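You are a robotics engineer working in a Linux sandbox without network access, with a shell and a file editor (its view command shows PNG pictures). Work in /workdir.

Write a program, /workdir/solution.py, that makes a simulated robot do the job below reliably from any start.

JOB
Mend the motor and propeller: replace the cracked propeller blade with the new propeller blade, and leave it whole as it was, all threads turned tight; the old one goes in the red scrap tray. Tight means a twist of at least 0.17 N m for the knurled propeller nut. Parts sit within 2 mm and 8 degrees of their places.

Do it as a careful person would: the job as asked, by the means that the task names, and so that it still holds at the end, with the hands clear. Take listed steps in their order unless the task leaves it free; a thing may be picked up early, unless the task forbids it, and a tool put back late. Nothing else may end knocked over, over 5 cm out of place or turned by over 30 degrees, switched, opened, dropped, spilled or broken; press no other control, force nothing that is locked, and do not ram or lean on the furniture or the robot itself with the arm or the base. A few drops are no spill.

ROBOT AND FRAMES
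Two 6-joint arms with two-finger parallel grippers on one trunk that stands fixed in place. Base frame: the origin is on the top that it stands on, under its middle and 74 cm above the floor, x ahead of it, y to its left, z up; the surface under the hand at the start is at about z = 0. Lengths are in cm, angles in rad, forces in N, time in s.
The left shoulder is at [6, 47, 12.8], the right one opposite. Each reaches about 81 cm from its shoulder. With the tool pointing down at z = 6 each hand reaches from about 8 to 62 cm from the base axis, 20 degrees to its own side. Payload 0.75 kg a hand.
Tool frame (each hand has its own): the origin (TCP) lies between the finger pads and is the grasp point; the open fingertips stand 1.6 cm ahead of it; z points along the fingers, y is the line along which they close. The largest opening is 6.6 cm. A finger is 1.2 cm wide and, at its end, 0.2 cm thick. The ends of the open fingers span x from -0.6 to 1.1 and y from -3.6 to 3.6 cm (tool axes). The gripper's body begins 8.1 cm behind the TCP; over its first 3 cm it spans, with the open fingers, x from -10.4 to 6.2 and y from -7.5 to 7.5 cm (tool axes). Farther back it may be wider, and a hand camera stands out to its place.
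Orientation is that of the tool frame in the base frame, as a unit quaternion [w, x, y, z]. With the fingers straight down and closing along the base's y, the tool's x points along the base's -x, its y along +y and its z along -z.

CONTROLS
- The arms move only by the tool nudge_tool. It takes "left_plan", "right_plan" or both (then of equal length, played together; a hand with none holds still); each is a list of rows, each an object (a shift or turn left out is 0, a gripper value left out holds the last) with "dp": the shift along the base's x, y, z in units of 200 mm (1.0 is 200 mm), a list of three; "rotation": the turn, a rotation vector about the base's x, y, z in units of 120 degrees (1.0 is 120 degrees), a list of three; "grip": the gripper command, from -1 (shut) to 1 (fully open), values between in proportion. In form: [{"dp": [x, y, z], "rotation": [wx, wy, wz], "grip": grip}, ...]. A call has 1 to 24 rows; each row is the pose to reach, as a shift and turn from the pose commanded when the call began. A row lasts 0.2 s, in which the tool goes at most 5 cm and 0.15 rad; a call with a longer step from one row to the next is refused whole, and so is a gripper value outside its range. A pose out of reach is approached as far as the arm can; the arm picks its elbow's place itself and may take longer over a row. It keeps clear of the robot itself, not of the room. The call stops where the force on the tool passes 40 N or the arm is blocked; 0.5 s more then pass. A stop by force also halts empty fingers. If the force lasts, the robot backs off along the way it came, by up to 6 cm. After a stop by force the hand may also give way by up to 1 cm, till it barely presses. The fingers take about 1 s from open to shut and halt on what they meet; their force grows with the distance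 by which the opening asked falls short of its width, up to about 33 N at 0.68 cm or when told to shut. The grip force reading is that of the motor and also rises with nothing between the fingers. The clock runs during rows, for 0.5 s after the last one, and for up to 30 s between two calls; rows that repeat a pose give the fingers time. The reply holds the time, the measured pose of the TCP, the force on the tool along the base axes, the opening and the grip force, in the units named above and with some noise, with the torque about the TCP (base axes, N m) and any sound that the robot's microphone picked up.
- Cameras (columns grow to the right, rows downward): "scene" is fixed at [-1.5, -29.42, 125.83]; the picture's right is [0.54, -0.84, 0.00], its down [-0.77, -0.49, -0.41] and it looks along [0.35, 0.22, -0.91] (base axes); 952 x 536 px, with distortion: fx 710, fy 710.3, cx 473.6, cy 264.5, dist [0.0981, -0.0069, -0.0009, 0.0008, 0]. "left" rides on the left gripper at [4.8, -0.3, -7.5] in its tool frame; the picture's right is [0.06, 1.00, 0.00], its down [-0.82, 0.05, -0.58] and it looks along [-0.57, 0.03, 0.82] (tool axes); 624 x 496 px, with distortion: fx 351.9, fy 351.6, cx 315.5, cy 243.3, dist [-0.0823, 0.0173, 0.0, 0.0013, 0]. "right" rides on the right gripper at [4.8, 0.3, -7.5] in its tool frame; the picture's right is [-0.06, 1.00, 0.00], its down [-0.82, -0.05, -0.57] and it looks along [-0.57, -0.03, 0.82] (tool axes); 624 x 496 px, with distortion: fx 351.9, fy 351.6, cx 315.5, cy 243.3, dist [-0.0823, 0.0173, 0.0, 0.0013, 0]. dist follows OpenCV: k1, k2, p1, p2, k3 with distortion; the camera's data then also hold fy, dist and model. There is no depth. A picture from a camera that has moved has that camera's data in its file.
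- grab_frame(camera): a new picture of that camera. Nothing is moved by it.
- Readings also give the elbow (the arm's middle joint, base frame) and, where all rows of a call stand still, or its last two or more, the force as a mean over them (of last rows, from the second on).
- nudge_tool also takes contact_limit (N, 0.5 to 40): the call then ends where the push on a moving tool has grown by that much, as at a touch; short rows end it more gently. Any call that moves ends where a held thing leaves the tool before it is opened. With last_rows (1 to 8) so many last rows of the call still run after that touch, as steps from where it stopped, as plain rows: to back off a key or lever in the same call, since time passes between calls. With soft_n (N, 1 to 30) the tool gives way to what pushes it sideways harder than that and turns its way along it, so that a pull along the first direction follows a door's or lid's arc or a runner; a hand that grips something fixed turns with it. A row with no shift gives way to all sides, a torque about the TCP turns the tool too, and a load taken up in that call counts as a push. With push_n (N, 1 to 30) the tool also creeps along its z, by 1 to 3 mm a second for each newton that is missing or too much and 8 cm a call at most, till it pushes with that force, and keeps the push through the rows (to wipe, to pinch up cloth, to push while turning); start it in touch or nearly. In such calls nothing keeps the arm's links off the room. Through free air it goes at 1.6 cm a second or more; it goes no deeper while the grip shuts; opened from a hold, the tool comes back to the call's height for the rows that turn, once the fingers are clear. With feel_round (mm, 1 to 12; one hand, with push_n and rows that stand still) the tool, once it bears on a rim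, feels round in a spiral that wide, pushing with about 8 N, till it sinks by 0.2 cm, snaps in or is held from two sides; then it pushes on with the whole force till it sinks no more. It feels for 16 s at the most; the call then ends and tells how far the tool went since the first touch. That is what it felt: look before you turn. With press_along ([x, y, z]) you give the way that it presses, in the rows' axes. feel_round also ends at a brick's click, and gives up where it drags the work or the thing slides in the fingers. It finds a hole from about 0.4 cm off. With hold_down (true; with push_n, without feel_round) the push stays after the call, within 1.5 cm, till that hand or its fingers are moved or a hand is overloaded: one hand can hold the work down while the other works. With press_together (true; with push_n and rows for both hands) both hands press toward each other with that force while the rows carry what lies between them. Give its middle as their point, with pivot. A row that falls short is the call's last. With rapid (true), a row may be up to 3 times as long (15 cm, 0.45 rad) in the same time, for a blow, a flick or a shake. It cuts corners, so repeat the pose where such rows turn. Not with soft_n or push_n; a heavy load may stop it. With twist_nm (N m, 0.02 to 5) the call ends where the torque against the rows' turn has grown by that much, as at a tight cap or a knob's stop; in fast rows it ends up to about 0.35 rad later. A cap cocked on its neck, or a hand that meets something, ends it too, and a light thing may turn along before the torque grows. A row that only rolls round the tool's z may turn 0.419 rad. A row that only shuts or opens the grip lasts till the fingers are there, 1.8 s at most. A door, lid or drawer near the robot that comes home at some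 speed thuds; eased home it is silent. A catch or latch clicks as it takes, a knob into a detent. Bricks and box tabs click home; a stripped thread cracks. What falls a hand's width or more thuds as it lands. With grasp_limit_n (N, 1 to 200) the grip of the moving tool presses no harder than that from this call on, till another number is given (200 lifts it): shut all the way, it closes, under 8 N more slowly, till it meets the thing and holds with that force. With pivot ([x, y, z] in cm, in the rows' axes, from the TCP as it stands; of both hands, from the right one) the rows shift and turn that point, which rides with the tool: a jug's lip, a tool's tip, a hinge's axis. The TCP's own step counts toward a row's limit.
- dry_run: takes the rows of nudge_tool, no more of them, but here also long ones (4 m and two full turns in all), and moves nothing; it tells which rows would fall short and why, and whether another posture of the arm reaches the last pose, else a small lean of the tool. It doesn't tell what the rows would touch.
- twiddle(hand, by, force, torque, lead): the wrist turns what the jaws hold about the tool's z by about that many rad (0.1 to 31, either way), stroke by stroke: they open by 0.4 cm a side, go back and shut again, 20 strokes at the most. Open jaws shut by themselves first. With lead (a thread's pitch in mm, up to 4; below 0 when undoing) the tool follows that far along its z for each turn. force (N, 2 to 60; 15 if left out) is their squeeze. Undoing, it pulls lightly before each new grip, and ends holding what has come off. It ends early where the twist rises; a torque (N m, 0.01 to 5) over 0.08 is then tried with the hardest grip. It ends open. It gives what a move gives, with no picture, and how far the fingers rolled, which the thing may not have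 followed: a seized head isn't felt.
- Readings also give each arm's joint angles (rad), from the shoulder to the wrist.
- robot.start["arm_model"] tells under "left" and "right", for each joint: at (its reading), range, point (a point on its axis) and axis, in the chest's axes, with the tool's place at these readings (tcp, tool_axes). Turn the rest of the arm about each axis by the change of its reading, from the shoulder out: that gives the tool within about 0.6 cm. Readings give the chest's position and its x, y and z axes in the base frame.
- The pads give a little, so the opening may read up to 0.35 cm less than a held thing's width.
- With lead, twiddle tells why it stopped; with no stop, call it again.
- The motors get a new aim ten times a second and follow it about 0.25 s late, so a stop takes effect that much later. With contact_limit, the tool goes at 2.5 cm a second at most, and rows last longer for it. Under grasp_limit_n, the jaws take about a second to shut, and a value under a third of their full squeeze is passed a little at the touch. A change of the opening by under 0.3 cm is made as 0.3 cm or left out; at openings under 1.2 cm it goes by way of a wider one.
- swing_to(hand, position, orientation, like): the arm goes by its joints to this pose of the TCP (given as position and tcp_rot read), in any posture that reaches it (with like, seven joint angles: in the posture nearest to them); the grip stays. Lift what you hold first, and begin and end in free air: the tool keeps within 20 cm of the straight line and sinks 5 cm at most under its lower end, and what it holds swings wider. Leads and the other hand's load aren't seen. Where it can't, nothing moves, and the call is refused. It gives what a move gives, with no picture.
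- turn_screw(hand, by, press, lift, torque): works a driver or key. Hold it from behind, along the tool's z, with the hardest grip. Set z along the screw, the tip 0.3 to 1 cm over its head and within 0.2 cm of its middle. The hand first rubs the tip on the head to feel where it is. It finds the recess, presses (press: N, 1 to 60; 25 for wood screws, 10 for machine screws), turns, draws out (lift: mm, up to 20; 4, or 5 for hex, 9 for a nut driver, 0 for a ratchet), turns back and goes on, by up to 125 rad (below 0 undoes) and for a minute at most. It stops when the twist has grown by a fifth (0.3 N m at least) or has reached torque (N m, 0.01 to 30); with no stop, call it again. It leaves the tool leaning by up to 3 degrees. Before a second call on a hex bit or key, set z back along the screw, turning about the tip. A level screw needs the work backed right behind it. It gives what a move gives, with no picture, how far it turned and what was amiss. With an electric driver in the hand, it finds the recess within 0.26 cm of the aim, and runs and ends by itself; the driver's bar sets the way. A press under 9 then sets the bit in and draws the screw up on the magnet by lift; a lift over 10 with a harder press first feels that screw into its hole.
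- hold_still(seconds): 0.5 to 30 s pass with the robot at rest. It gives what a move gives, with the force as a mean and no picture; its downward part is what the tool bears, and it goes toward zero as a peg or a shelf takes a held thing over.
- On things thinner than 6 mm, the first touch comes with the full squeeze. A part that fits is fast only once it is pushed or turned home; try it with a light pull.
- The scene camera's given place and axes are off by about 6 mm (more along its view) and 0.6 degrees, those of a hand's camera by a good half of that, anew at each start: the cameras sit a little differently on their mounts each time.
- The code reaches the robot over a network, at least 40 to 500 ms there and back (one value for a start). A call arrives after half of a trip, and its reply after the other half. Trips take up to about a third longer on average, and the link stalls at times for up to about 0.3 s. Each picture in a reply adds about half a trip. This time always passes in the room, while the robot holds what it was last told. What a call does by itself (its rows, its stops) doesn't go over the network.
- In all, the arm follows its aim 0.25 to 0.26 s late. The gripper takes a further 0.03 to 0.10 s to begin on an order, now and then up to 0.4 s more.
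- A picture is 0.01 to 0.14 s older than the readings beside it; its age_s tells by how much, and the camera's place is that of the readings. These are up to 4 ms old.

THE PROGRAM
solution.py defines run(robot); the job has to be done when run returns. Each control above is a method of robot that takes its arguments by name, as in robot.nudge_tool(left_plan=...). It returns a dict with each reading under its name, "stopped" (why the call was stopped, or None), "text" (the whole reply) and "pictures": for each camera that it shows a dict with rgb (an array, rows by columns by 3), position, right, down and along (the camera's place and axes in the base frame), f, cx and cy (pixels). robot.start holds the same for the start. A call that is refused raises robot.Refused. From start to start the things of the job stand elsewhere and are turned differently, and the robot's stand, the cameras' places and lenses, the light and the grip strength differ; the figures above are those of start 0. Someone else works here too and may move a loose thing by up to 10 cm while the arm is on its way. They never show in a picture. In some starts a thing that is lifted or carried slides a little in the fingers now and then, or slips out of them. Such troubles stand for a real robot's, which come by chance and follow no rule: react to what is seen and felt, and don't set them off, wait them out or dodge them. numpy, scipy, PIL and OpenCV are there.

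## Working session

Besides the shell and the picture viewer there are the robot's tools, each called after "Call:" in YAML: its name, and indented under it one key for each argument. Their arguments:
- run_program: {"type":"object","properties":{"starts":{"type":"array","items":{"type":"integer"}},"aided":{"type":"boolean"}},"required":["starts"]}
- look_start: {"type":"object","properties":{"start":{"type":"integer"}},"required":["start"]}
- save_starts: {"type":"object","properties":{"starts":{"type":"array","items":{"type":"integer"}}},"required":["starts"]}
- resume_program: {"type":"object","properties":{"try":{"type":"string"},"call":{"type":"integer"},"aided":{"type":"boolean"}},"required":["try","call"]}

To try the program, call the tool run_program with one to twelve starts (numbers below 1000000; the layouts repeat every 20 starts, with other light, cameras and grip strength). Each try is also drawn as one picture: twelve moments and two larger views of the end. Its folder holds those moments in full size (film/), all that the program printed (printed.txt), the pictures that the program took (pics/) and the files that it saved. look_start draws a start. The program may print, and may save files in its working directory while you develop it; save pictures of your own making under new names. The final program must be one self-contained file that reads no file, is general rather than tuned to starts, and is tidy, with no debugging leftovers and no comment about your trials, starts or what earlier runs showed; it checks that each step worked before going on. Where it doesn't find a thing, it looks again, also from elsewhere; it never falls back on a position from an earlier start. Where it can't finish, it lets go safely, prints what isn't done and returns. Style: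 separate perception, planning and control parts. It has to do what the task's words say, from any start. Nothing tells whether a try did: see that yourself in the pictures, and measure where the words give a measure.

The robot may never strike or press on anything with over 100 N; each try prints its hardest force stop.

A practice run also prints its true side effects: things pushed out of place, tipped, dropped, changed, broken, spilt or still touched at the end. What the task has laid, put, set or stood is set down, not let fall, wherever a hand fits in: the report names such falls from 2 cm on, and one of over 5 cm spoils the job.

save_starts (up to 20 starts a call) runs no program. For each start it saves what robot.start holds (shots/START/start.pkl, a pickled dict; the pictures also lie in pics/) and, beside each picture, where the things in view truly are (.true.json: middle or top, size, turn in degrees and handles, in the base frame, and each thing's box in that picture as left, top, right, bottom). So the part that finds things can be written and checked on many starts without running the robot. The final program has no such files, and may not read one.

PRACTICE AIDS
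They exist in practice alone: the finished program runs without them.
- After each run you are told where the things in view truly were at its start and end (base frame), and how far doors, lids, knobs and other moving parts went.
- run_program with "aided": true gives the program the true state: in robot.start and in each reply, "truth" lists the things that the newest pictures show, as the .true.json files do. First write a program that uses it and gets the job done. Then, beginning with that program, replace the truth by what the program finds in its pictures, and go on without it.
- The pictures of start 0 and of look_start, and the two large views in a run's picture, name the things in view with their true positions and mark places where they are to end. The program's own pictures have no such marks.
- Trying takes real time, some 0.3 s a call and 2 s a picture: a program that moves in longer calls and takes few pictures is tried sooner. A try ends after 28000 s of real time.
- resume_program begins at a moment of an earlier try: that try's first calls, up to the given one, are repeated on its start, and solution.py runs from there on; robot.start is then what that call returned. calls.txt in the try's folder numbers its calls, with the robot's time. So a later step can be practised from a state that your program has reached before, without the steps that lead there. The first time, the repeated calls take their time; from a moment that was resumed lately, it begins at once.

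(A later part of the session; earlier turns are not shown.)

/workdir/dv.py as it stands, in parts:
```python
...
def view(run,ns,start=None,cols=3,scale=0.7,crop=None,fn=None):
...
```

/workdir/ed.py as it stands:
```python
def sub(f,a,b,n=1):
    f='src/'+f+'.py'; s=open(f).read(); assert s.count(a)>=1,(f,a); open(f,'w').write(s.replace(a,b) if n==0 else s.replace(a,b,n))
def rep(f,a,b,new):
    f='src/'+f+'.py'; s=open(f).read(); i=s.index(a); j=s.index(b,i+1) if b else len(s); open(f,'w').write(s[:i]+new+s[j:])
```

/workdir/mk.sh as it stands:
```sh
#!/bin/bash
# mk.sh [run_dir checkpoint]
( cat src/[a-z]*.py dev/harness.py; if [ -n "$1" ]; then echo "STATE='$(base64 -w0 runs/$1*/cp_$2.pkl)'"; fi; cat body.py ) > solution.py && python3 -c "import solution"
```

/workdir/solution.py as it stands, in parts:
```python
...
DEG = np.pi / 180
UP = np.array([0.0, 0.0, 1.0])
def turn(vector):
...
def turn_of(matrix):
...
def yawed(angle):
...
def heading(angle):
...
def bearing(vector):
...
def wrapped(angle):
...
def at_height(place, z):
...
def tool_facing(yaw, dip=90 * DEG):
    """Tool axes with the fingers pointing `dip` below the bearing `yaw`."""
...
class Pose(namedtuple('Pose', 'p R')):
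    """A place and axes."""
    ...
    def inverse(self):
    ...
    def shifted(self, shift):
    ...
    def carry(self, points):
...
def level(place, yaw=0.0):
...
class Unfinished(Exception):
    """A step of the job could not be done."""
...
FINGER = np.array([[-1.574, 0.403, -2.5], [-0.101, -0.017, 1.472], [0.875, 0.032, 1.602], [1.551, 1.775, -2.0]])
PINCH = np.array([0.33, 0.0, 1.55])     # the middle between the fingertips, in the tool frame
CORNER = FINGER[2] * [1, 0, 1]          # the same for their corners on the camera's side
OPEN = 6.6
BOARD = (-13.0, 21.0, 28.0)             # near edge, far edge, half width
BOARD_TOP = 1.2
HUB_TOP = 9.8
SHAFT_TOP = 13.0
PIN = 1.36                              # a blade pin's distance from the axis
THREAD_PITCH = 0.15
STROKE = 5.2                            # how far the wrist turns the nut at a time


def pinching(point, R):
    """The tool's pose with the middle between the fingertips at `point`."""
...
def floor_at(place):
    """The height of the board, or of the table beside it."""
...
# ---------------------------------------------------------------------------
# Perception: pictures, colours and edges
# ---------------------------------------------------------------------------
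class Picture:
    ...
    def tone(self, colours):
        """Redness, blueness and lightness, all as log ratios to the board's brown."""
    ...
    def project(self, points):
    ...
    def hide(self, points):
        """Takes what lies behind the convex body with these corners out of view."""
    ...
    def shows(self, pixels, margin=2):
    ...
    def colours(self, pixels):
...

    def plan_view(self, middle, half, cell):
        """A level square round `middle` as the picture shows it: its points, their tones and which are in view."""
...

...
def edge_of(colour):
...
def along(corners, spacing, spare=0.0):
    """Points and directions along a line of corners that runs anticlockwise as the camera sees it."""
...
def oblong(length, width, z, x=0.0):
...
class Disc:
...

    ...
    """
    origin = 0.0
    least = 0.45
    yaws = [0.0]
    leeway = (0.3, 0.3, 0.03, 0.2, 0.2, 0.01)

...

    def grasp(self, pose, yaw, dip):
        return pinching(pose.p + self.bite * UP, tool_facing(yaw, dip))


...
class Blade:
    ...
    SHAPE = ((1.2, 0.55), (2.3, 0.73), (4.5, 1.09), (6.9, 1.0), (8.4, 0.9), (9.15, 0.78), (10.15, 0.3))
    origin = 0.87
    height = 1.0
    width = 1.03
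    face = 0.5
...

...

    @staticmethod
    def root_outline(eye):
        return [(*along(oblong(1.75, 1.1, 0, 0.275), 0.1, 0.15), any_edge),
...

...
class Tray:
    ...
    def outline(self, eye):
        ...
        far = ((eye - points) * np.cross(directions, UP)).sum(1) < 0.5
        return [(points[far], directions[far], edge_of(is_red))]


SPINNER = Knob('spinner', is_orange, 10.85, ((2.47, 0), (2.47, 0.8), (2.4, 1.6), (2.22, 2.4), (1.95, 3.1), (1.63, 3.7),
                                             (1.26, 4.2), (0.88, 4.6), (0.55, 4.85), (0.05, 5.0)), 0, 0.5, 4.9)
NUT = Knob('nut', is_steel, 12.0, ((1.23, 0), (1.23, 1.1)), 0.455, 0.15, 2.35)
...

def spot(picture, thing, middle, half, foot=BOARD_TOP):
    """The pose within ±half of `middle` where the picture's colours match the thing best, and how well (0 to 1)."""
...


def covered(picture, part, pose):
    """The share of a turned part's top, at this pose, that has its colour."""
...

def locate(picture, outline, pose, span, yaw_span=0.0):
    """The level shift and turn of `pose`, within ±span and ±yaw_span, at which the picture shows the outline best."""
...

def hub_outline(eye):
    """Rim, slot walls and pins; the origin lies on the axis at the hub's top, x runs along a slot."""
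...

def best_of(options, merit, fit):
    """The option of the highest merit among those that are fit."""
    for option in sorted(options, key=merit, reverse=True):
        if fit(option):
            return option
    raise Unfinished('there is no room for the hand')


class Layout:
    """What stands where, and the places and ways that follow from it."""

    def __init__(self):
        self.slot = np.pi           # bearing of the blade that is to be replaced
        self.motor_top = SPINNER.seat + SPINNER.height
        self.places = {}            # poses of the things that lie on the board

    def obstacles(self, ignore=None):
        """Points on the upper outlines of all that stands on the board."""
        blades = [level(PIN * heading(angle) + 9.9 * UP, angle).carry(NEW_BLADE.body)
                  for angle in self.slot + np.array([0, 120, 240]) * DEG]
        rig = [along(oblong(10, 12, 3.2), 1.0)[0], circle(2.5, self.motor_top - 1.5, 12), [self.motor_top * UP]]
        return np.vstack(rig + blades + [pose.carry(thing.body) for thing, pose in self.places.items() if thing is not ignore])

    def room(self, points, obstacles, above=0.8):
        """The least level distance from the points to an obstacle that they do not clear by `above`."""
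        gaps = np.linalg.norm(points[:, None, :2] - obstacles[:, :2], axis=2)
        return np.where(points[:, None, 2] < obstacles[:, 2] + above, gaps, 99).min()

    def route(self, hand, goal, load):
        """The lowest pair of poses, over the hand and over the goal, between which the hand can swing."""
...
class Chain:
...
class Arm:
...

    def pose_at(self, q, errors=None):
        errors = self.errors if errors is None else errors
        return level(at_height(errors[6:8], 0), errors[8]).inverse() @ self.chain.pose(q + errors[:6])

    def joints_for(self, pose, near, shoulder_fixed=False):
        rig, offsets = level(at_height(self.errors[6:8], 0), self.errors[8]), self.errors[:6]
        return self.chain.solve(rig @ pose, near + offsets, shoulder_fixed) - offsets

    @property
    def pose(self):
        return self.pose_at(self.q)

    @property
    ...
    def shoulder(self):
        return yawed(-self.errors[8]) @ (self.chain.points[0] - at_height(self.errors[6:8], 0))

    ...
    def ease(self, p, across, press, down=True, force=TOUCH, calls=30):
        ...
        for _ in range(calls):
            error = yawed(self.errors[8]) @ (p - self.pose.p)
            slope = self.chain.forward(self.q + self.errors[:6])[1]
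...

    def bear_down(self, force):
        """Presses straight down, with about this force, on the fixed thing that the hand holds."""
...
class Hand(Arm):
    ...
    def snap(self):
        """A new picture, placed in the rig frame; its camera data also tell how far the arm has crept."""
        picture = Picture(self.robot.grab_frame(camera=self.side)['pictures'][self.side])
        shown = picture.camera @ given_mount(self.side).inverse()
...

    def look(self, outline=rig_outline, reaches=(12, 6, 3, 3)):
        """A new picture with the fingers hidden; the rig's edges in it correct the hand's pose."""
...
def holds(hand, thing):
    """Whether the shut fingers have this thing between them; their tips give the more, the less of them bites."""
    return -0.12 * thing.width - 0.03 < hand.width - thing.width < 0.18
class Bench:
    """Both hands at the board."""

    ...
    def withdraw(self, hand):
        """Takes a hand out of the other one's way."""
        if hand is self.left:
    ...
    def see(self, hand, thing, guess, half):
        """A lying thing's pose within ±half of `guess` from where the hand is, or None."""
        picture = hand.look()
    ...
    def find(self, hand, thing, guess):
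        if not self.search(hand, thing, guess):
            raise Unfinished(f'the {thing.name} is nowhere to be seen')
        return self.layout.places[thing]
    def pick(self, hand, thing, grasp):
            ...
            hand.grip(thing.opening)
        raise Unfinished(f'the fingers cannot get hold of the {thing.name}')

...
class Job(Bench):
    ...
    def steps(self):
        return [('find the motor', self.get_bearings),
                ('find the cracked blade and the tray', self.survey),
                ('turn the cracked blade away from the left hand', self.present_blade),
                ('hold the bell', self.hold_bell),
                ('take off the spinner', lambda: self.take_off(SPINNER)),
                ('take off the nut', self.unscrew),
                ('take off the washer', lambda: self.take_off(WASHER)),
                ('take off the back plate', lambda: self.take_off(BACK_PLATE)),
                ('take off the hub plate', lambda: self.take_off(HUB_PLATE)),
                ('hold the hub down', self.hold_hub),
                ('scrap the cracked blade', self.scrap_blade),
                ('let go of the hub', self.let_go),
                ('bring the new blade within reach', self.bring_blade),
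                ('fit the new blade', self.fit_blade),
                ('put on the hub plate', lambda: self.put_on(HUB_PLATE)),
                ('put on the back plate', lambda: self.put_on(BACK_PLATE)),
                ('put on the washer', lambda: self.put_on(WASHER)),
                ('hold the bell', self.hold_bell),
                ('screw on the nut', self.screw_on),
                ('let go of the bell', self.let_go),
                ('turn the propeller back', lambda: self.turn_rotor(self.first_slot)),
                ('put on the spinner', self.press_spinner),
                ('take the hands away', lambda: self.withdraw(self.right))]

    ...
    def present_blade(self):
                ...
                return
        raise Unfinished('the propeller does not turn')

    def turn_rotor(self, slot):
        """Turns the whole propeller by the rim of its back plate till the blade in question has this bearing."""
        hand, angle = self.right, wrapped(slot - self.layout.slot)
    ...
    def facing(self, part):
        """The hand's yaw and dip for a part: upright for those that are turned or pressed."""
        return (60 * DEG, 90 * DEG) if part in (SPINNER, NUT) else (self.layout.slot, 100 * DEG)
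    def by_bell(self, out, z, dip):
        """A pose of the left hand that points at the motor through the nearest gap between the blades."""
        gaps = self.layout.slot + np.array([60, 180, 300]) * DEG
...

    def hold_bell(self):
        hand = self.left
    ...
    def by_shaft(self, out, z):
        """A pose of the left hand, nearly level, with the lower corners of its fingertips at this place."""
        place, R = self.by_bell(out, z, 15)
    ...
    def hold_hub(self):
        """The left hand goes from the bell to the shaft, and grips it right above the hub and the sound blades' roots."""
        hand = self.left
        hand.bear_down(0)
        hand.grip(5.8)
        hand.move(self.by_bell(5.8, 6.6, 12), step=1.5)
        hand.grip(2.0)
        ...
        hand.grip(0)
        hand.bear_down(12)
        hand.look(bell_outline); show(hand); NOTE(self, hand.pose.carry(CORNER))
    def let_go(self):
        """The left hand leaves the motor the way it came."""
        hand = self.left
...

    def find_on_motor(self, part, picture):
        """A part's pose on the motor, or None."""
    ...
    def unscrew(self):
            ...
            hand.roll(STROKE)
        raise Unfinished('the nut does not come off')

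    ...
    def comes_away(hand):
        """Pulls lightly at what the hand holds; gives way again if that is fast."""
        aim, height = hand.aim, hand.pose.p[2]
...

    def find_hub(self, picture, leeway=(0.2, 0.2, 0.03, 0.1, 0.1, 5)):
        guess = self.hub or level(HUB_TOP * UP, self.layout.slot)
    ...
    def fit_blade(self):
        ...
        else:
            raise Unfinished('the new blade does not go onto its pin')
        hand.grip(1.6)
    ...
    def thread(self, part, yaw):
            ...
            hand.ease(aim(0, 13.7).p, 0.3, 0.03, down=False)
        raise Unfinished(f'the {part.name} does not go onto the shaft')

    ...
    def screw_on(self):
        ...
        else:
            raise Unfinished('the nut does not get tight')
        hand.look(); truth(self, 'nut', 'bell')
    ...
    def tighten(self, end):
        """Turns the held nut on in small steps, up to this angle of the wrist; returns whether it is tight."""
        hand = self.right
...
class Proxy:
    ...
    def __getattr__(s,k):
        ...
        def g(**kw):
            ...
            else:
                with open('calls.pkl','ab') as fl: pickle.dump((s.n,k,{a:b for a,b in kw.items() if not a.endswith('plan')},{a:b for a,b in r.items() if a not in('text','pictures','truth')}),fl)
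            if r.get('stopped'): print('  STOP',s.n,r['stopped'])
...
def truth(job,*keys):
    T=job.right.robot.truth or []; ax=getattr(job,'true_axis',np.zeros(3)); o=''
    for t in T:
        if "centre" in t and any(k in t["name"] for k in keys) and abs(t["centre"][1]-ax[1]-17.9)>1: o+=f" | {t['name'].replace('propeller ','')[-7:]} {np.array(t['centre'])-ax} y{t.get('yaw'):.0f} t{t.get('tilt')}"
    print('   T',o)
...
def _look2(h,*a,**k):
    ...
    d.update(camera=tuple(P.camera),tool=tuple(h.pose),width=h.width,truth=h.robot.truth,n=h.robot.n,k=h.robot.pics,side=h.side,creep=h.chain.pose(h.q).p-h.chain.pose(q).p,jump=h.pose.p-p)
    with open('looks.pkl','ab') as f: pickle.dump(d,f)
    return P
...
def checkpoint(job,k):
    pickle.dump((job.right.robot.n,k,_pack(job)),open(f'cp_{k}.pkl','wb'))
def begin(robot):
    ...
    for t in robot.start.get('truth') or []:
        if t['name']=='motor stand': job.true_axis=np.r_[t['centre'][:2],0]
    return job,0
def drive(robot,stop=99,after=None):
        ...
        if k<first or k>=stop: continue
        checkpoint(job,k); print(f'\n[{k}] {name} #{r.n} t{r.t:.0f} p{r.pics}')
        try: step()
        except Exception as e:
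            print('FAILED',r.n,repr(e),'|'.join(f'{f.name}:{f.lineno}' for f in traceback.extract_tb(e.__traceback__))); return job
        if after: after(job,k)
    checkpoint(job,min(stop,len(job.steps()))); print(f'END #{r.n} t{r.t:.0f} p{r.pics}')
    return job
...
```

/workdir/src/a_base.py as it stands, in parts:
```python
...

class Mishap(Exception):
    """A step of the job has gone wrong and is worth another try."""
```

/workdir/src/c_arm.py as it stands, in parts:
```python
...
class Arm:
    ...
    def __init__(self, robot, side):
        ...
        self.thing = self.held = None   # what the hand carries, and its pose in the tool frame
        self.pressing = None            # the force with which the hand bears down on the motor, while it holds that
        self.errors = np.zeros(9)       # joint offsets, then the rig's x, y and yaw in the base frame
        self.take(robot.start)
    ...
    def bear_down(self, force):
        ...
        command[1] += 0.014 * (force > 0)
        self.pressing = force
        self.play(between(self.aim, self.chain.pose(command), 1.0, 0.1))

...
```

View /workdir/tmp/m.png

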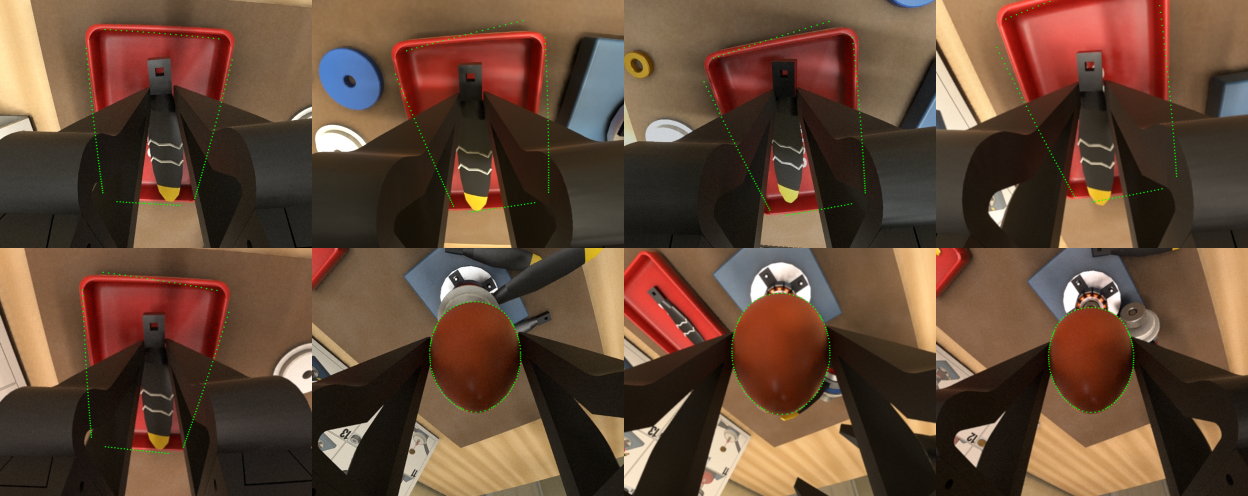

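```bash
cd /workdir; python3 - <<'E'
exec(open('ed.py').read())
sub('b1_pic','''    def plan_view(self''','''    def share(self, points, colour):
        """The share of these points, as far as they are in view, that has the colour."""
        pixels = self.project(points)[None]
        shown = self.shows(pixels)
        return (colour(self.tone(self.colours(pixels))) * shown).sum() / max(shown.sum(), 0.2 * len(points))

    def plan_view(self''')
rep('b3_things','def covered(','def locate(','')
sub('b3_things','''    origin = 0.0
    least = 0.45''','''    origin = 0.0
    middle = 0.0
    least = 0.45''')
sub('b3_things','''    def grasp(self, pose, yaw, dip):
        return pinching(''','''    def is_at(self, picture, pose):
        return picture.share(pose.carry(ring(self.bore + 0.15, self.radius - 0.15) + self.face * UP), self.colour) > 0.5

    def grasp(self, pose, yaw, dip):
        return pinching(''')
sub('b3_things','''    origin = 0.87
''','''    origin = 0.87
    middle = 3.5
''')
sub('b3_things','''    @staticmethod
    def grasp(pose, out, below, dip):''','''    def is_at(self, picture, pose):
        return picture.share(pose.carry(self.marks[1][0] - 0.6 * UP), is_yellow) > 0.25

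    @staticmethod
    def grasp(pose, out, below, dip):''')
sub('b3_things','''    origin = 0.0
    face = 2.2''','''    origin = 0.0
    middle = 0.0
    face = 2.2''')
sub('b3_things','''        return [(points[far], directions[far], edge_of(is_red))]
''','''        return [(points[far], directions[far], edge_of(is_red))]

    def is_at(self, picture, pose):
        return all(picture.share(pose.carry(points), colour) > 0.7 for points, colour in self.marks)
''')
sub('b3_things',"def spot(picture, thing, middle, half, foot=BOARD_TOP):","""def floor_under(thing, pose):
    return floor_at(pose.carry([thing.middle, 0, 0]))


def spot(picture, thing, middle, half, foot):""")
sub('b3_things','''def hub_outline(eye):''','''def find_lying(picture, thing, guess, half):
    """The pose of a thing that lies on the board or the table within ±half of `guess`, or None."""
    floor = floor_under(thing, guess)
    score, pose = spot(picture, thing, guess.p, half, floor)
    if pose is not None and floor_under(thing, pose) != floor:
        score, pose = spot(picture, thing, pose.p, 3, floor_under(thing, pose))
    if score < thing.least:
        return None
    pose = locate(picture, thing.outline, pose, 0.4, 3 * DEG * (len(thing.yaws) > 1))
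    pose = fit_pose(picture, thing.outline, pose, thing.leeway)[0]
    return level(pose.p, pose.yaw)


def hub_outline(eye):''')
sub('a_dims','''STROKE = 5.2''','''THREAD_TURN = 38.0                      # how far the nut turns from the shaft's end to its seat
STROKE = 5.2''')
sub('a_dims','''THREAD_PITCH = 0.15
''','''THREAD_LEAD = 0.15 / (2 * np.pi)        # cm a radian
''')
rep('b4_plan','class Layout:','    def room(','''class Layout:
    """What stands where, and the places and ways that follow from it."""

    def __init__(self):
        self.slot = np.pi           # bearing of the blade that is to be replaced
        self.motor_top = SPINNER.seat + SPINNER.height
        self.places = {}            # poses of the things that lie on the board

    def note(self, thing, pose):
        self.places[thing] = level(pose.p, pose.yaw if len(thing.yaws) > 1 else 0.0)

    def obstacles(self, hand, ignore=None):
        """Points on the upper outlines of all that may be in this hand's way."""
        blades = [level(PIN * heading(angle) + 9.9 * UP, angle).carry(NEW_BLADE.body)
                  for angle in self.slot + np.array([0, 120, 240]) * DEG]
        rig = [along(oblong(10, 12, 3.2), 1.0)[0], circle(2.5, self.motor_top - 1.5, 12), [self.motor_top * UP]]
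        robot = [hand.rig.inverse().carry(circle(5, 9, 16)), hand.other.pose.carry(hand_body(hand.other.width))]
        things = [pose.carry(thing.body) for thing, pose in self.places.items() if thing is not ignore]
        return np.vstack(rig + blades + robot + things)

''')
rep('b4_plan','    def route(','','''    def route(self, hand, goal):
        """The lowest pair of poses, over the hand and over the goal, between which the hand can swing."""
        obstacles, body = self.obstacles(hand), np.vstack([hand_body(hand.width), hand.load])
        for height in np.arange(5, self.motor_top + 5):
            ends = [hand.within_reach(pose.shifted(max(height - pose.carry(PINCH)[2], 0) * UP)) for pose in (hand.pose, goal)]
            first, last = map(hand.posture_for, ends)
            way = (hand.pose_at(first + share * (last - first)) for share in np.linspace(0.05, 0.95, 19))
            if all(self.room(pose.carry(body), obstacles, 1.3) > 2.5 for pose in way):
                break
        return ends

    def grasp_for(self, hand, thing, options):
        """The first of these sets of arguments for thing.grasp that leaves the hand room, or None."""
        obstacles, body, pose = self.obstacles(hand, thing), hand_body(thing.opening), self.places[thing]
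        room = lambda option: self.room(thing.grasp(pose, *option).carry(body), obstacles)
        return best_of(options, lambda option: min(room(option), 1.2) - 0.02 * options.index(option),
                       lambda option: room(option) > 0.4 and hand.reaches(thing.grasp(pose, *option)))

    def parking(self, hand, yaw):
        """The tool's pose that sets the carried thing on a free spot on the hand's side of the motor, far ones first."""
        obstacles, body, side = self.obstacles(hand), hand_body(hand.thing.opening), np.sign(hand.shoulder[1])
        edge = hand.thing.width / 2 + 1.5
        tools = [level([x, side * y, BOARD_TOP + hand.thing.origin], yaw) @ hand.held.inverse()
                 for x in np.arange(BOARD[0] + edge, 10) for y in np.arange(BOARD[2] - edge, 9, -1)]

        def merit(tool):
            fingers = self.room(tool.carry(body), obstacles)
            beside = self.room(tool.carry(hand.load) - 3 * UP, obstacles)
            return min(fingers, beside - 0.5, 2.0) - 0.01 * np.linalg.norm(tool.p[:2] - [BOARD[0], side * BOARD[2]])
        return best_of(tools, merit, hand.reaches)

    def scrapping(self, hand):
        """The tool's pose at which the carried blade lies in the tray."""
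        obstacles, body = self.obstacles(hand), np.vstack([hand_body(OLD_BLADE.opening), hand.load])
        tools = [self.places[TRAY] @ level(np.zeros(3), end)
                 @ level([shift - 4.8, side, TRAY.FLOOR + OLD_BLADE.origin], slant) @ hand.held.inverse()
                 for end in (0, np.pi) for shift in (-0.6, 0, 0.6) for side in (-1, 0, 1) for slant in (-0.1, 0, 0.1)]

        def merit(tool):
            leaning = hand.within_reach(tool)
            lean = np.linalg.norm(turn_of(leaning.R @ tool.R.T))
            return min(self.room(leaning.carry(body), obstacles), 1.3) - 3 * lean - 0.01 * np.linalg.norm(tool.p - hand.shoulder)
        return hand.within_reach(best_of(tools, merit, lambda tool: hand.reaches(hand.within_reach(tool))))

    def hand_over(self, hand, grasp):
        """The tool's pose that lays the carried blade before the board, where the other hand can take it by this grasp."""
        obstacles, body = self.obstacles(hand), hand_body(NEW_BLADE.opening)
        poses = [level([BOARD[0] - x, y, NEW_BLADE.origin], -np.pi / 2) for x in (3.5, 4.5, 5.5) for y in np.arange(5, 15)]
        tools = lambda pose: (pose @ hand.held.inverse(), NEW_BLADE.grasp(pose, *grasp))

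        def merit(pose):
            points = np.vstack([tool.carry(body) for tool in tools(pose)] + [pose.carry(NEW_BLADE.body)])
            return min(self.room(points, obstacles, 2.0), 3.0) - 0.02 * pose.p[1] + 0.02 * pose.p[0]
        pose = best_of(poses, merit, lambda pose: all(map(Arm.reaches, (hand, hand.other), tools(pose))))
        return tools(pose)[0]

    def stations(self, hand, guess):
        """Poses from which the hand's camera sees the board and the table by it, those that show `guess` first."""
        views = [(np.array([x, y, 0]), yaw) for yaw in (0, np.pi / 2, -np.pi / 2, np.pi)
                 for x in np.arange(-22, 21, 6) for y in np.arange(-30, 31, 7.5)]
        obstacles, body, used = self.obstacles(hand), np.vstack([hand_body(hand.width), hand.load]), []
        for place, yaw in sorted(views, key=lambda view: np.linalg.norm(view[0][:2] - guess[:2])):
            pose = pinching(place - 4 * heading(yaw) + (self.motor_top + 3) * UP, tool_facing(yaw))
            if (all(np.linalg.norm(place - other) > 8 for other in used) and hand.reaches(pose)
                    and self.room(pose.carry(body), obstacles, 1.5) > 3):
                used.append(place)
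                yield place, pose


''')
sub('c_arm','''    def pose_at(self, q, errors=None):
        errors = self.errors if errors is None else errors
        return level(at_height(errors[6:8], 0), errors[8]).inverse() @ self.chain.pose(q + errors[:6])

    def joints_for(self, pose, near, shoulder_fixed=False):
        rig, offsets = level(at_height(self.errors[6:8], 0), self.errors[8]), self.errors[:6]
        return self.chain.solve(rig @ pose, near + offsets, shoulder_fixed) - offsets
''','''    def pose_at(self, q, errors=None):
        errors = self.errors if errors is None else errors
        return level(at_height(errors[6:8], 0), errors[8]).inverse() @ self.chain.pose(q + errors[:6])

    def joints_for(self, pose, near, shoulder_fixed=False):
        return self.chain.solve(self.rig @ pose, near + self.errors[:6], shoulder_fixed) - self.errors[:6]

    @property
    def rig(self):
        """The rig's pose in the base frame."""
        return level(at_height(self.errors[6:8], 0), self.errors[8])
''')
sub('c_arm',"yawed(-self.errors[8]) @ (self.chain.points[0] - at_height(self.errors[6:8], 0))","self.rig.inverse().carry(self.chain.points[0])")
sub('c_arm',"yawed(self.errors[8]) @ (p - self.pose.p)","self.rig.R @ (p - self.pose.p)")
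rep('b4_plan','def best_of','class Layout','''def best_of(options, merit, fit):
    """The option of the highest merit among those that are fit."""
    for option in sorted(options, key=merit, reverse=True):
        if fit(option):
            return option
    raise NoRoom('there is no room for the hand')


''')
sub('b4_plan',"that leaves the hand room, or None.","that leaves the hand room.")
sub('a_base','''class Mishap''','''class NoRoom(Unfinished):
    """A hand cannot get to where it is needed."""


class Mishap''')
E
cat > src/d_bench.py <<'E'
# ---------------------------------------------------------------------------
# Control: finding, fetching and setting down things
# ---------------------------------------------------------------------------
def holds(hand, thing):
    """Whether the shut fingers have this thing between them; their tips give the more, the less of them bites."""
    return -0.12 * thing.width - 0.03 < hand.width - thing.width < 0.18


class Bench:
    """Both hands at the board."""

    def __init__(self, robot):
        self.left, self.right = Hand(robot, 'left'), Hand(robot, 'right')
        self.left.other, self.right.other = self.right, self.left
        self.layout = Layout()

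    def get_bearings(self):
        """Each hand finds its camera's seat and the motor, from where it stands or from round about."""
        for hand in (self.left, self.right):
            hand.anchor()
            start = hand.pose
            for shift in ([0, 0, 0], [-6, 0, 4], [0, np.sign(start.p[1]) * 8, 4], [6, 0, 4], [-12, 0, 8]):
                if any(shift):
                    hand.move(start.shifted(shift))
                if hand.find_bearings():
                    break
            else:
                raise Unfinished('the motor is nowhere to be seen')

    def travel(self, hand, goal, width=None):
        """Takes the hand to a pose, over all that stands in the way."""
        goal = hand.within_reach(goal)
        if np.linalg.norm((goal.p - hand.pose.p)[:2]) > 1.5 or np.linalg.norm(turn_of(goal.R @ hand.pose.R.T)) > 15 * DEG:
            start, end = self.layout.route(hand, goal)
            if start.p[2] > hand.pose.p[2] + 0.3:
                hand.move(start)
            hand.swing(end, width=width)
            if end.p[2] < goal.p[2] + 0.3:
                return
        hand.move(goal, width=width)

    def withdraw(self, hand):
        """Takes a hand out of the other one's way."""
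        rest = ([0.0, 26, 21], -90 * DEG) if hand is self.left else ([-8.0, -22, 21], 30 * DEG)
        if np.linalg.norm(hand.pose.p - rest[0]) > 3:
            self.travel(hand, Pose(np.array(rest[0]), tool_facing(rest[1])), width=OPEN)

    def see(self, hand, thing, guess, half):
        """A lying thing's pose within ±half of `guess` from where the hand is, or None."""
        picture = hand.look()
        for corners in rig_bodies(self.layout.slot, self.layout.motor_top):
            picture.hide(corners)
        pose = find_lying(picture, thing, guess, half)
        if pose is not None:
            self.layout.note(thing, pose)
        return pose

    def search(self, hand, thing, guess, views=14):
        """Looks over the board for a thing, first round the point `guess`; returns whether it was found."""
        self.layout.places.pop(thing, None)
        for place, station in islice(self.layout.stations(hand, guess), views):
            self.travel(hand, station, width=None if hand.thing else OPEN)
            if self.see(hand, thing, level(place), 20) is not None:
                return True
        return False

    def find(self, hand, thing, guess):
        if not self.search(hand, thing, guess):
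            raise Unfinished(f'the {thing.name} is nowhere to be seen')

    def pick(self, hand, thing, grasps):
        """Lifts a lying thing; grasps lists sets of arguments for thing.grasp, the best first."""
        for _ in range(8):
            known, choice = self.layout.places[thing], self.layout.grasp_for(hand, thing, grasps)
            grasp = lambda pose: thing.grasp(pose, *choice)
            self.travel(hand, grasp(known).shifted((thing.height + 2.0) * UP), width=thing.opening)
            pose = self.see(hand, thing, known, 3)
            if pose is None:
                self.find(hand, thing, known.carry([thing.middle, 0, 0]))
                continue
            if np.linalg.norm(pose.p - known.p) > 0.8 or abs(wrapped(pose.yaw - known.yaw)) > 8 * DEG:
                continue
            hand.settle(grasp(pose).shifted((thing.height + 0.3) * UP), across=0.2, upright=0.4)
            pose = self.see(hand, thing, pose, 1)
            if pose is None:
                continue
            pose = self.feel_floor(hand, thing, pose, grasp(pose))
            hand.settle(grasp(pose), across=0.12, upright=0.1)
            held = hand.pose.inverse() @ pose
            hand.grip(0)
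            if holds(hand, thing):
                del self.layout.places[thing]
                hand.thing, hand.held = thing, Pose(held.p * [1, 0, 1], held.R)
                hand.move(hand.pose.shifted(2.5 * UP), step=1.5)
                return
            hand.grip(thing.opening)
            hand.rise(thing.height + 2.0)
        raise Unfinished(f'the fingers cannot get hold of the {thing.name}')

    @staticmethod
    def feel_floor(hand, thing, pose, tool):
        """Lowers the open fingers on both sides of a thing just seen till they touch; returns its pose as that corrects it."""
        floor, sight = pose.p[2] - thing.origin, pose.p - (hand.pose @ hand.mount).p
        clearance = lambda tool: tool.carry(FINGER[1:3])[:, 2].min() - floor
        hand.settle(tool.shifted((0.55 - clearance(tool)) * UP), across=0.2, upright=0.3)
        hand.ease(tool.p - 1.2 * UP, 0.3)
        return pose.shifted(sight / sight[2] * np.clip(clearance(hand.pose), -0.6, 0.6))

    def set_down(self, hand, tool):
        """Carries a thing to where the tool has this pose, lowers it till it rests and lets go."""
        thing = hand.thing
        self.travel(hand, tool.shifted(2.5 * UP))
        hand.look()
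        hand.settle(tool.shifted(0.8 * UP), across=0.3, upright=0.3)
        hand.ease(tool.p - 1.5 * UP, 0.6)
        self.layout.note(thing, hand.carried)
        hand.grip(thing.opening)
        hand.rise(thing.height + 2.0)


E
cat > src/e_job.py <<'E'
# ---------------------------------------------------------------------------
# The job
# ---------------------------------------------------------------------------
class Job(Bench):
    """The steps of the repair; each can be begun again after a mishap."""
    WORK_YAW = 60 * DEG                 # the right hand's yaw at the middle of its wrist's range
    FITTING_GRASP = (0.6, 0.42, 103 * DEG)

    def __init__(self, robot):
        super().__init__(robot)
        self.shaft = SHAFT_TOP * UP     # the middle of the shaft's end
        self.hub = None                 # the hub's pose, once it lies bare
        self.first_slot = None          # the cracked blade's bearing at the beginning
        self.nut_turn = THREAD_TURN     # how far the nut is screwed on

    def steps(self):
        return [('find the motor', self.get_bearings),
                ('find the scrap tray', self.find_tray),
                ('bring the new blade within reach of the right hand', self.bring_blade),
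                ('turn the cracked blade away from the left hand', self.present_blade),
                ('hold the bell', self.hold_bell),
                ('take off the spinner', lambda: self.take_off(SPINNER)),
                ('take off the nut', self.unscrew),
                ('take off the washer', lambda: self.take_off(WASHER)),
                ('take off the back plate', lambda: self.take_off(BACK_PLATE)),
                ('take off the hub plate', lambda: self.take_off(HUB_PLATE)),
                ('hold the hub down', self.hold_hub),
                ('scrap the cracked blade', self.scrap_blade),
                ('let go of the hub', self.let_go),
                ('fit the new blade', self.fit_blade),
                ('put on the hub plate', lambda: self.put_on(HUB_PLATE)),
                ('put on the back plate', lambda: self.put_on(BACK_PLATE)),
                ('put on the washer', lambda: self.put_on(WASHER)),
                ('hold the bell again', self.hold_bell),
                ('screw the nut tight', self.screw_on),
                ('let go of the bell', self.let_go),
                ('turn the propeller back', self.turn_back),
                ('put on the spinner', self.press_spinner),
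                ('take the hands away', lambda: self.withdraw(self.right))]

    def attempt(self, step):
        for _ in range(4):
            try:
                return step()
            except Mishap as mishap:
                print(f'Trying again: {mishap}.')
                self.recover()
        raise Unfinished('it keeps going wrong')

    def recover(self):
        """Frees the hands after a mishap, and looks for what one of them has lost."""
        if self.left.pressing is not None:
            self.left.bear_down(self.left.pressing)
        for hand in (self.left, self.right):
            if hand.thing:
                thing, place = hand.thing, hand.carried.carry([hand.thing.middle, 0, 0])
                hand.grip(thing.opening)
                hand.rise(3)
                self.search(hand, thing, place)

    def give_up(self):
        """Sets down what the hands hold and takes them away."""
        for hand in (self.right, self.left):
            try:
                if hand.pressing is not None:
                    self.let_go()
                elif hand.thing:
                    self.set_down(hand, self.layout.parking(hand, hand.carried.yaw))
                else:
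                    hand.grip(min(hand.width + 1.5, OPEN))
                self.withdraw(hand)
            except (Unfinished, Mishap, hand.robot.Refused) as trouble:
                print(f'The {hand.side} hand stays where it is: {trouble}.')

    # -- getting ready --------------------------------------------------------
    def find_tray(self):
        if self.see(self.right, TRAY, level([5, -10, 0]), 22) is None:
            self.withdraw(self.left)
            self.find(self.right, TRAY, np.array([8.0, -12, 0]))

    def bring_blade(self):
        hand = self.left
        self.withdraw(self.right)
        if NEW_BLADE not in self.layout.places:
            self.find(hand, NEW_BLADE, np.array([4.0, 18, 0]))
        self.pick(hand, NEW_BLADE, [(0.33, 0.52, dip * DEG) for dip in (92, 80, 104, 70, 114, 60, 124)])
        self.set_down(hand, self.layout.hand_over(hand, self.FITTING_GRASP))
        self.withdraw(hand)

    def look_down(self, find, outline):
        """What `find` makes of the whole propeller from above."""
        for yaw in self.WORK_YAW + np.array([0, -15, 15, -120]) * DEG:
            self.travel(self.right, pinching(20.5 * UP - 3 * heading(yaw), tool_facing(yaw)), width=OPEN)
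            found = find(self.right.look(outline, (25, 12, 6, 3, 3)))
            if found is not None:
                return found
        raise Unfinished('the blades cannot be made out')

    def present_blade(self):
        wanted = bearing(-self.left.shoulder)
        self.first_slot = self.layout.slot = self.look_down(find_cracked, fresh_rig_outline)
        self.turn_rotor(wanted, 10 * DEG, fresh_rig_outline)

    def turn_back(self):
        self.turn_rotor(self.first_slot, 4 * DEG, rig_outline)

    def turn_rotor(self, slot, tolerance, outline):
        """Turns the whole propeller by the rim of its back plate till the blade in question has this bearing."""
        hand = self.right
        for _ in range(4):
            angle = wrapped(slot - self.layout.slot)
            if abs(angle) < tolerance:
                return
            over = lambda z: Pose(at_height(self.shaft, z + PINCH[2]), tool_facing(self.WORK_YAW - angle / 2))
            self.travel(hand, over(self.layout.motor_top + 1.5), width=OPEN)
            hand.look()
            hand.settle(over(BACK_PLATE.seat + 0.1))
            hand.grip(0)
            if holds(hand, BACK_PLATE):
                hand.roll(-angle, step=0.2)
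                self.layout.slot += angle
            hand.grip(OPEN)
            hand.rise(7)
            blades = self.look_down(find_blades, outline)
            self.layout.slot = wrapped(min(blades, key=lambda blade: abs(wrapped(blade - self.layout.slot))))
        if abs(wrapped(slot - self.layout.slot)) > 3 * tolerance:
            raise Unfinished('the propeller does not turn')

    # -- the left hand's holds ------------------------------------------------
    def by_bell(self, out, z, dip):
        """A pose of the left hand that points at the motor through the nearest gap between the blades."""
        gaps = self.layout.slot + np.array([60, 180, 300]) * DEG
        side = min(gaps, key=lambda gap: abs(wrapped(gap - bearing(self.left.shoulder))))
        return Pose(out * heading(side) + z * UP, tool_facing(side - np.pi, dip * DEG))

    def by_shaft(self, out, z):
        """A pose of the left hand, nearly level, with the lower corners of its fingertips at this place."""
        place, R = self.by_bell(out, z, 15)
        return Pose(place - R @ CORNER, R)

    def hold_bell(self):
        hand = self.left
        self.withdraw(self.right)
        hand.swing(self.by_bell(10, 20, 80))
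        hand.look(reaches=(25, 12, 6, 3, 3))
        hand.swing(self.by_bell(8, 16, 55), width=5.8)
        hand.look(bell_outline, (20, 12, 6, 3, 3))
        hand.swing(self.by_bell(7.5, 8.5, 14))
        hand.pressing = 0
        for _ in range(3):
            hand.look(bell_outline)
            hand.settle(self.by_bell(4.2, 6.6, 12), across=0.2, upright=0.2)
            hand.look(bell_outline)
            hand.settle(self.by_bell(1.15, 6.55, 12), across=0.1, upright=0.15)
            hand.grip(0)
            if abs(hand.width - BELL_WIDTH) < 0.25:
                return hand.bear_down(17)
            hand.grip(5.8)
            hand.move(self.by_bell(5.8, 6.8, 12), step=1.5)
        raise Unfinished('the left hand gets no hold on the bell')

    def hold_hub(self):
        """The left hand goes from the bell to the shaft, and grips it right above the hub and the sound blades' roots."""
        hand = self.left
        hand.bear_down(0)
        hand.grip(5.8)
        hand.move(self.by_bell(5.8, 6.6, 12), step=1.5)
        hand.grip(2.0)
        hand.move(self.by_shaft(4.2, 10.7), step=1.5)
        hand.look(bell_outline)
        hand.settle(self.by_shaft(1.5, 10.5), across=0.2, upright=0.15)
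        hand.look(bell_outline)
        hand.settle(self.by_shaft(-0.25, 10.3), across=0.12, upright=0.15)
        hand.grip(1.3)
        hand.bear_down(8)
        hand.grip(0)
        if abs(hand.width - SHAFT_WIDTH) > 0.25:
            raise Unfinished('the left hand gets no hold on the shaft')
        hand.bear_down(12)

    def let_go(self):
        """The left hand leaves the motor the way it came."""
        hand = self.left
        self.withdraw(self.right)
        hand.bear_down(0)
        hand.grip(min(hand.width + 1.5, OPEN))
        hand.pressing = None
        if hand.pose.p[2] > HUB_TOP:
            hand.rise(0.8, step=0.3)
        z = hand.pose.p[2]
        for out in (4, 8, 12):
            hand.move(self.by_bell(out, z + 0.1 * out, 14), step=1.5, learn=False)
        hand.swing(self.by_bell(12, 17, 55))
        hand.swing(self.by_bell(14, 20, 80))
        self.withdraw(hand)

    # -- taking apart ---------------------------------------------------------
    def facing(self, part):
        """The hand's yaw and dip for a part: upright for those that are turned or pressed."""
        return (self.WORK_YAW, 90 * DEG) if isinstance(part, Knob) else (self.layout.slot, 100 * DEG)

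    def find_on_motor(self, part, foot):
        """Looks from above for a part on the shaft, with its foot at about this height; returns its pose or None."""
        hand, (yaw, dip) = self.right, self.facing(part)
        expected = level(at_height(self.shaft, foot))
        for turned in (0, 25 * DEG):
            above = level(at_height(self.shaft, self.layout.motor_top + 1.2))
            self.travel(hand, part.grasp(above, yaw + turned, dip), width=part.opening)
            picture = hand.look()
            if part.is_at(picture, expected):
                pose = locate(picture, part.outline, expected, 0.2)
                return level(fit_pose(picture, part.outline, pose, (0.15, 0.15, 0.1, 0.5, 0.5, 0.01))[0].p)
        return None

    def expect_on_motor(self, part, foot):
        pose = self.find_on_motor(part, foot)
        if pose is None:
            raise Unfinished(f'the {part.name} is not to be seen on the motor')
        return pose

    def take_off(self, part):
        if part in self.layout.places:
            return
        hand, pose = self.right, self.expect_on_motor(part, part.seat)
        hand.settle(part.grasp(pose, *self.facing(part)))
        self.clasp(part)
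        self.park(part, hand.pose.inverse() @ pose)

    def clasp(self, part):
        """Shuts the right hand on a part on the shaft."""
        hand = self.right
        hand.grip(0)
        if not holds(hand, part):
            hand.grip(part.opening)
            hand.rise(part.height + 2.0)
            raise Mishap(f'the fingers have missed the {part.name}')

    def park(self, part, held):
        """Draws a clasped part off the shaft and sets it on the board."""
        hand = self.right
        hand.thing, hand.held = part, held
        hand.move(hand.pose.shifted((SHAFT_TOP + 1.5 - hand.carried.p[2]) * UP), step=0.6)
        self.layout.motor_top = SHAFT_TOP + 0.1
        turned = self.facing(part)[0] - bearing(-hand.pose.R[:, 0])
        self.set_down(hand, self.layout.parking(hand, hand.carried.yaw + turned))

    @property
    def nut_foot(self):
        return NUT.seat + THREAD_LEAD * np.clip(THREAD_TURN - self.nut_turn, 0, THREAD_TURN)

    def over_nut(self, foot, yaw):
        return NUT.grasp(level(at_height(self.shaft, foot)), yaw)

    def unscrew(self):
        if NUT in self.layout.places:
            return
        hand = self.right
        nut = self.expect_on_motor(NUT, self.nut_foot)
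        self.shaft, higher = at_height(nut.p, SHAFT_TOP), nut.p[2] - self.nut_foot
        hand.settle(self.over_nut(14.2, self.WORK_YAW), across=0.2, upright=0.3)
        hand.roll(STROKE / 2)
        for _ in range(14):
            hand.settle(self.over_nut(self.nut_foot + higher, self.WORK_YAW - STROKE / 2), across=0.12, upright=0.18)
            self.clasp(NUT)
            hand.roll(-STROKE)
            self.nut_turn -= STROKE
            if self.nut_turn < 3 and self.comes_away(hand):
                return self.park(NUT, NUT.grasp(level(np.zeros(3)), 0).inverse())
            hand.grip(3.8)
            hand.roll(STROKE)
        raise Unfinished('the nut does not come off')

    @staticmethod
    def comes_away(hand):
        """Pulls lightly at what the hand holds; gives way again if that is fast."""
        aim, height = hand.aim, hand.pose.p[2]
        for pull in (0.9, 1.3, 1.7, 2.1):
            hand.play([aim.shifted(pull * UP)] * 2)
            if hand.force[2] < -11:
                break
            if hand.pose.p[2] - height > 0.9:
                return True
        hand.play([aim])
        return False

    # -- changing the blade ---------------------------------------------------
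    def find_hub(self, picture):
        guess = self.hub or level(at_height(self.shaft, HUB_TOP), self.layout.slot)
        hub = fit_pose(picture, hub_outline, locate(picture, hub_outline, guess, 0.3, 10 * DEG), (0.2, 0.2, 0.03, 0.1, 0.1, 5))[0]
        self.hub, self.layout.slot = level(at_height(hub.p, HUB_TOP), hub.yaw), hub.yaw

    def on_pin(self, up, out=0.0):
        """The pose of a blade over the pin of the slot."""
        return self.hub @ level([PIN + out, 0, up])

    def scrap_blade(self):
        hand = self.right
        if OLD_BLADE in self.layout.places:
            self.pick(hand, OLD_BLADE, [(0.33, 0.52, dip * DEG) for dip in (100, 90, 110, 80, 70, 120)])
        else:
            self.draw_blade()
        for _ in range(4):
            tool = self.layout.scrapping(hand)
            self.travel(hand, tool.shifted(4 * UP))
            if TRAY.is_at(hand.look(), self.layout.places[TRAY]):
                return self.set_down(hand, tool)
            self.find(hand, TRAY, self.layout.places[TRAY].p)
        raise Unfinished('the scrap tray is not where it seemed to be')

    def draw_blade(self):
        """Lifts the cracked blade off its pin, by the bit of its root that juts out of the hub."""
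        hand = self.right

        def at_root(up):
            R = tool_facing(self.hub.yaw, 100 * DEG)
            return Pose(self.hub.carry([2.25, 0, up - 0.7]) - R @ CORNER, R)
        self.hub = level(at_height(self.shaft, HUB_TOP), self.layout.slot)
        self.travel(hand, at_root(4.6), width=2.4)
        self.find_hub(hand.look())
        hand.settle(at_root(1.8), across=0.2, upright=0.3)
        self.find_hub(hand.look())
        hand.settle(at_root(0), across=0.07, upright=0.1)
        hand.grip(0)
        if not 0.9 < hand.width < 1.6:
            hand.grip(2.4)
            hand.rise(3)
            raise Mishap('the fingers have missed the cracked blade')
        drooping = self.on_pin(0.05) @ Pose(np.zeros(3), turn([0, 4 * DEG, 0]))
        hand.thing, hand.held = OLD_BLADE, hand.pose.inverse() @ drooping
        for up in (0.05, 0.5, 1.2):
            hand.settle(self.on_pin(up) @ hand.held.inverse(), step=0.3, tries=3)
            hand.look()
        hand.move(hand.pose.shifted(4.5 * UP))

    def fetch_blade(self):
        """The right hand lifts the new blade; the left one brings it back if it has got out of reach."""
        for _ in range(3):
            try:
                return self.pick(self.right, NEW_BLADE, [self.FITTING_GRASP])
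            except NoRoom:
                self.bring_blade()
        raise Unfinished('the right hand cannot get to the new blade')

    def fit_blade(self):
        hand = self.right
        if NEW_BLADE in self.layout.places:
            self.fetch_blade()
            self.lay_on_pin()
        over_pin = lambda up: pinching(self.on_pin(up).p, tool_facing(self.hub.yaw, 102 * DEG))
        self.travel(hand, over_pin(2.5))
        hand.grip(0)
        hand.settle(over_pin(1.1), across=0.12, upright=0.2)
        hand.ease(over_pin(-0.05).p, 0.12, 5)
        seated = hand.pinch[2] < HUB_TOP + 0.45
        hand.rise(4)
        hand.grip(NEW_BLADE.opening)
        if not (seated and NEW_BLADE.is_at(hand.look(), self.on_pin(0))):
            raise Unfinished('the new blade does not sit in its slot')

    def lay_on_pin(self):
        hand = self.right
        aim = lambda *place: self.on_pin(*place) @ hand.held.inverse()
        self.travel(hand, aim(4.5, 2.5))
        self.find_hub(hand.look())
        for out in PROBES:
            hand.settle(aim(1.6, 1.3), across=0.2, upright=0.3)
            picture = hand.look()
            self.find_hub(picture)
            blade = locate(picture, Blade.root_outline, hand.carried, 0.3)
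            hand.held = hand.pose.inverse() @ fit_pose(picture, NEW_BLADE.outline, blade, (0.2, 0.2, 0.05, 1, 3, 2))[0]
            hand.settle(aim(1.4, out), across=0.12, upright=0.2)
            if hand.ease(aim(0.52, out).p, 0.08) or hand.carried.p[2] < HUB_TOP + 0.62:
                hand.grip(1.6)
                return hand.rise(1.5)
            hand.move(aim(1.6, out), step=0.4, learn=False)
        raise Unfinished('the new blade does not go onto its pin')

    # -- building up ----------------------------------------------------------
    def fetch(self, part):
        yaw, dip = self.facing(part)
        self.pick(self.right, part, [(yaw + turned, dip) for turned in sorted(np.arange(-180, 180, 15) * DEG, key=abs)])

    def upright(self, foot, yaw, ahead=0.0):
        """The right hand's pose, facing this way, that holds its part upright over the shaft with its foot at this height."""
        tool = self.right.held.inverse()
        return level(at_height(self.shaft + ahead * heading(yaw), foot), yaw - bearing(-tool.R[:, 0])) @ tool

    def check_held(self, picture):
        """Corrects the pose of the part in the right hand from a picture."""
        hand, outline = self.right, self.right.thing.outline
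        pose = fit_pose(picture, outline, locate(picture, outline, hand.carried, 0.3), (0.2, 0.2, 0.05, 1, 1, 0.01))[0]
        hand.held = hand.pose.inverse() @ pose

    def find_shaft(self, picture):
        shaft = locate(picture, shaft_outline, level(self.shaft), 0.35)
        shaft, agreeing = fit_pose(picture, shaft_outline, shaft, (0.2, 0.2, 0.01, 0.1, 0.1, 0.01))
        if agreeing[0] > 0.5:
            self.shaft = at_height(shaft.p, SHAFT_TOP)

    def thread(self, part, yaw):
        """Fetches a part and brings its bore onto the shaft's end."""
        hand, aside = self.right, part.radius + 0.7
        self.fetch(part)
        self.travel(hand, self.upright(SHAFT_TOP + 1.7, yaw, aside))
        for ahead in PROBES:
            hand.settle(self.upright(SHAFT_TOP + 0.8, yaw, aside), across=0.25, upright=0.3)
            picture = hand.look()
            self.find_shaft(picture)
            self.check_held(picture)
            hand.settle(self.upright(SHAFT_TOP + 0.7, yaw, ahead), across=0.12, upright=0.2)
            hand.ease(self.upright(SHAFT_TOP - 0.5, yaw, ahead).p, 0.08)
            if hand.carried.p[2] < SHAFT_TOP - (0.1 if part is NUT else 0.3):
                return
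            hand.move(self.upright(SHAFT_TOP + 0.9, yaw, ahead), step=0.4, learn=False)
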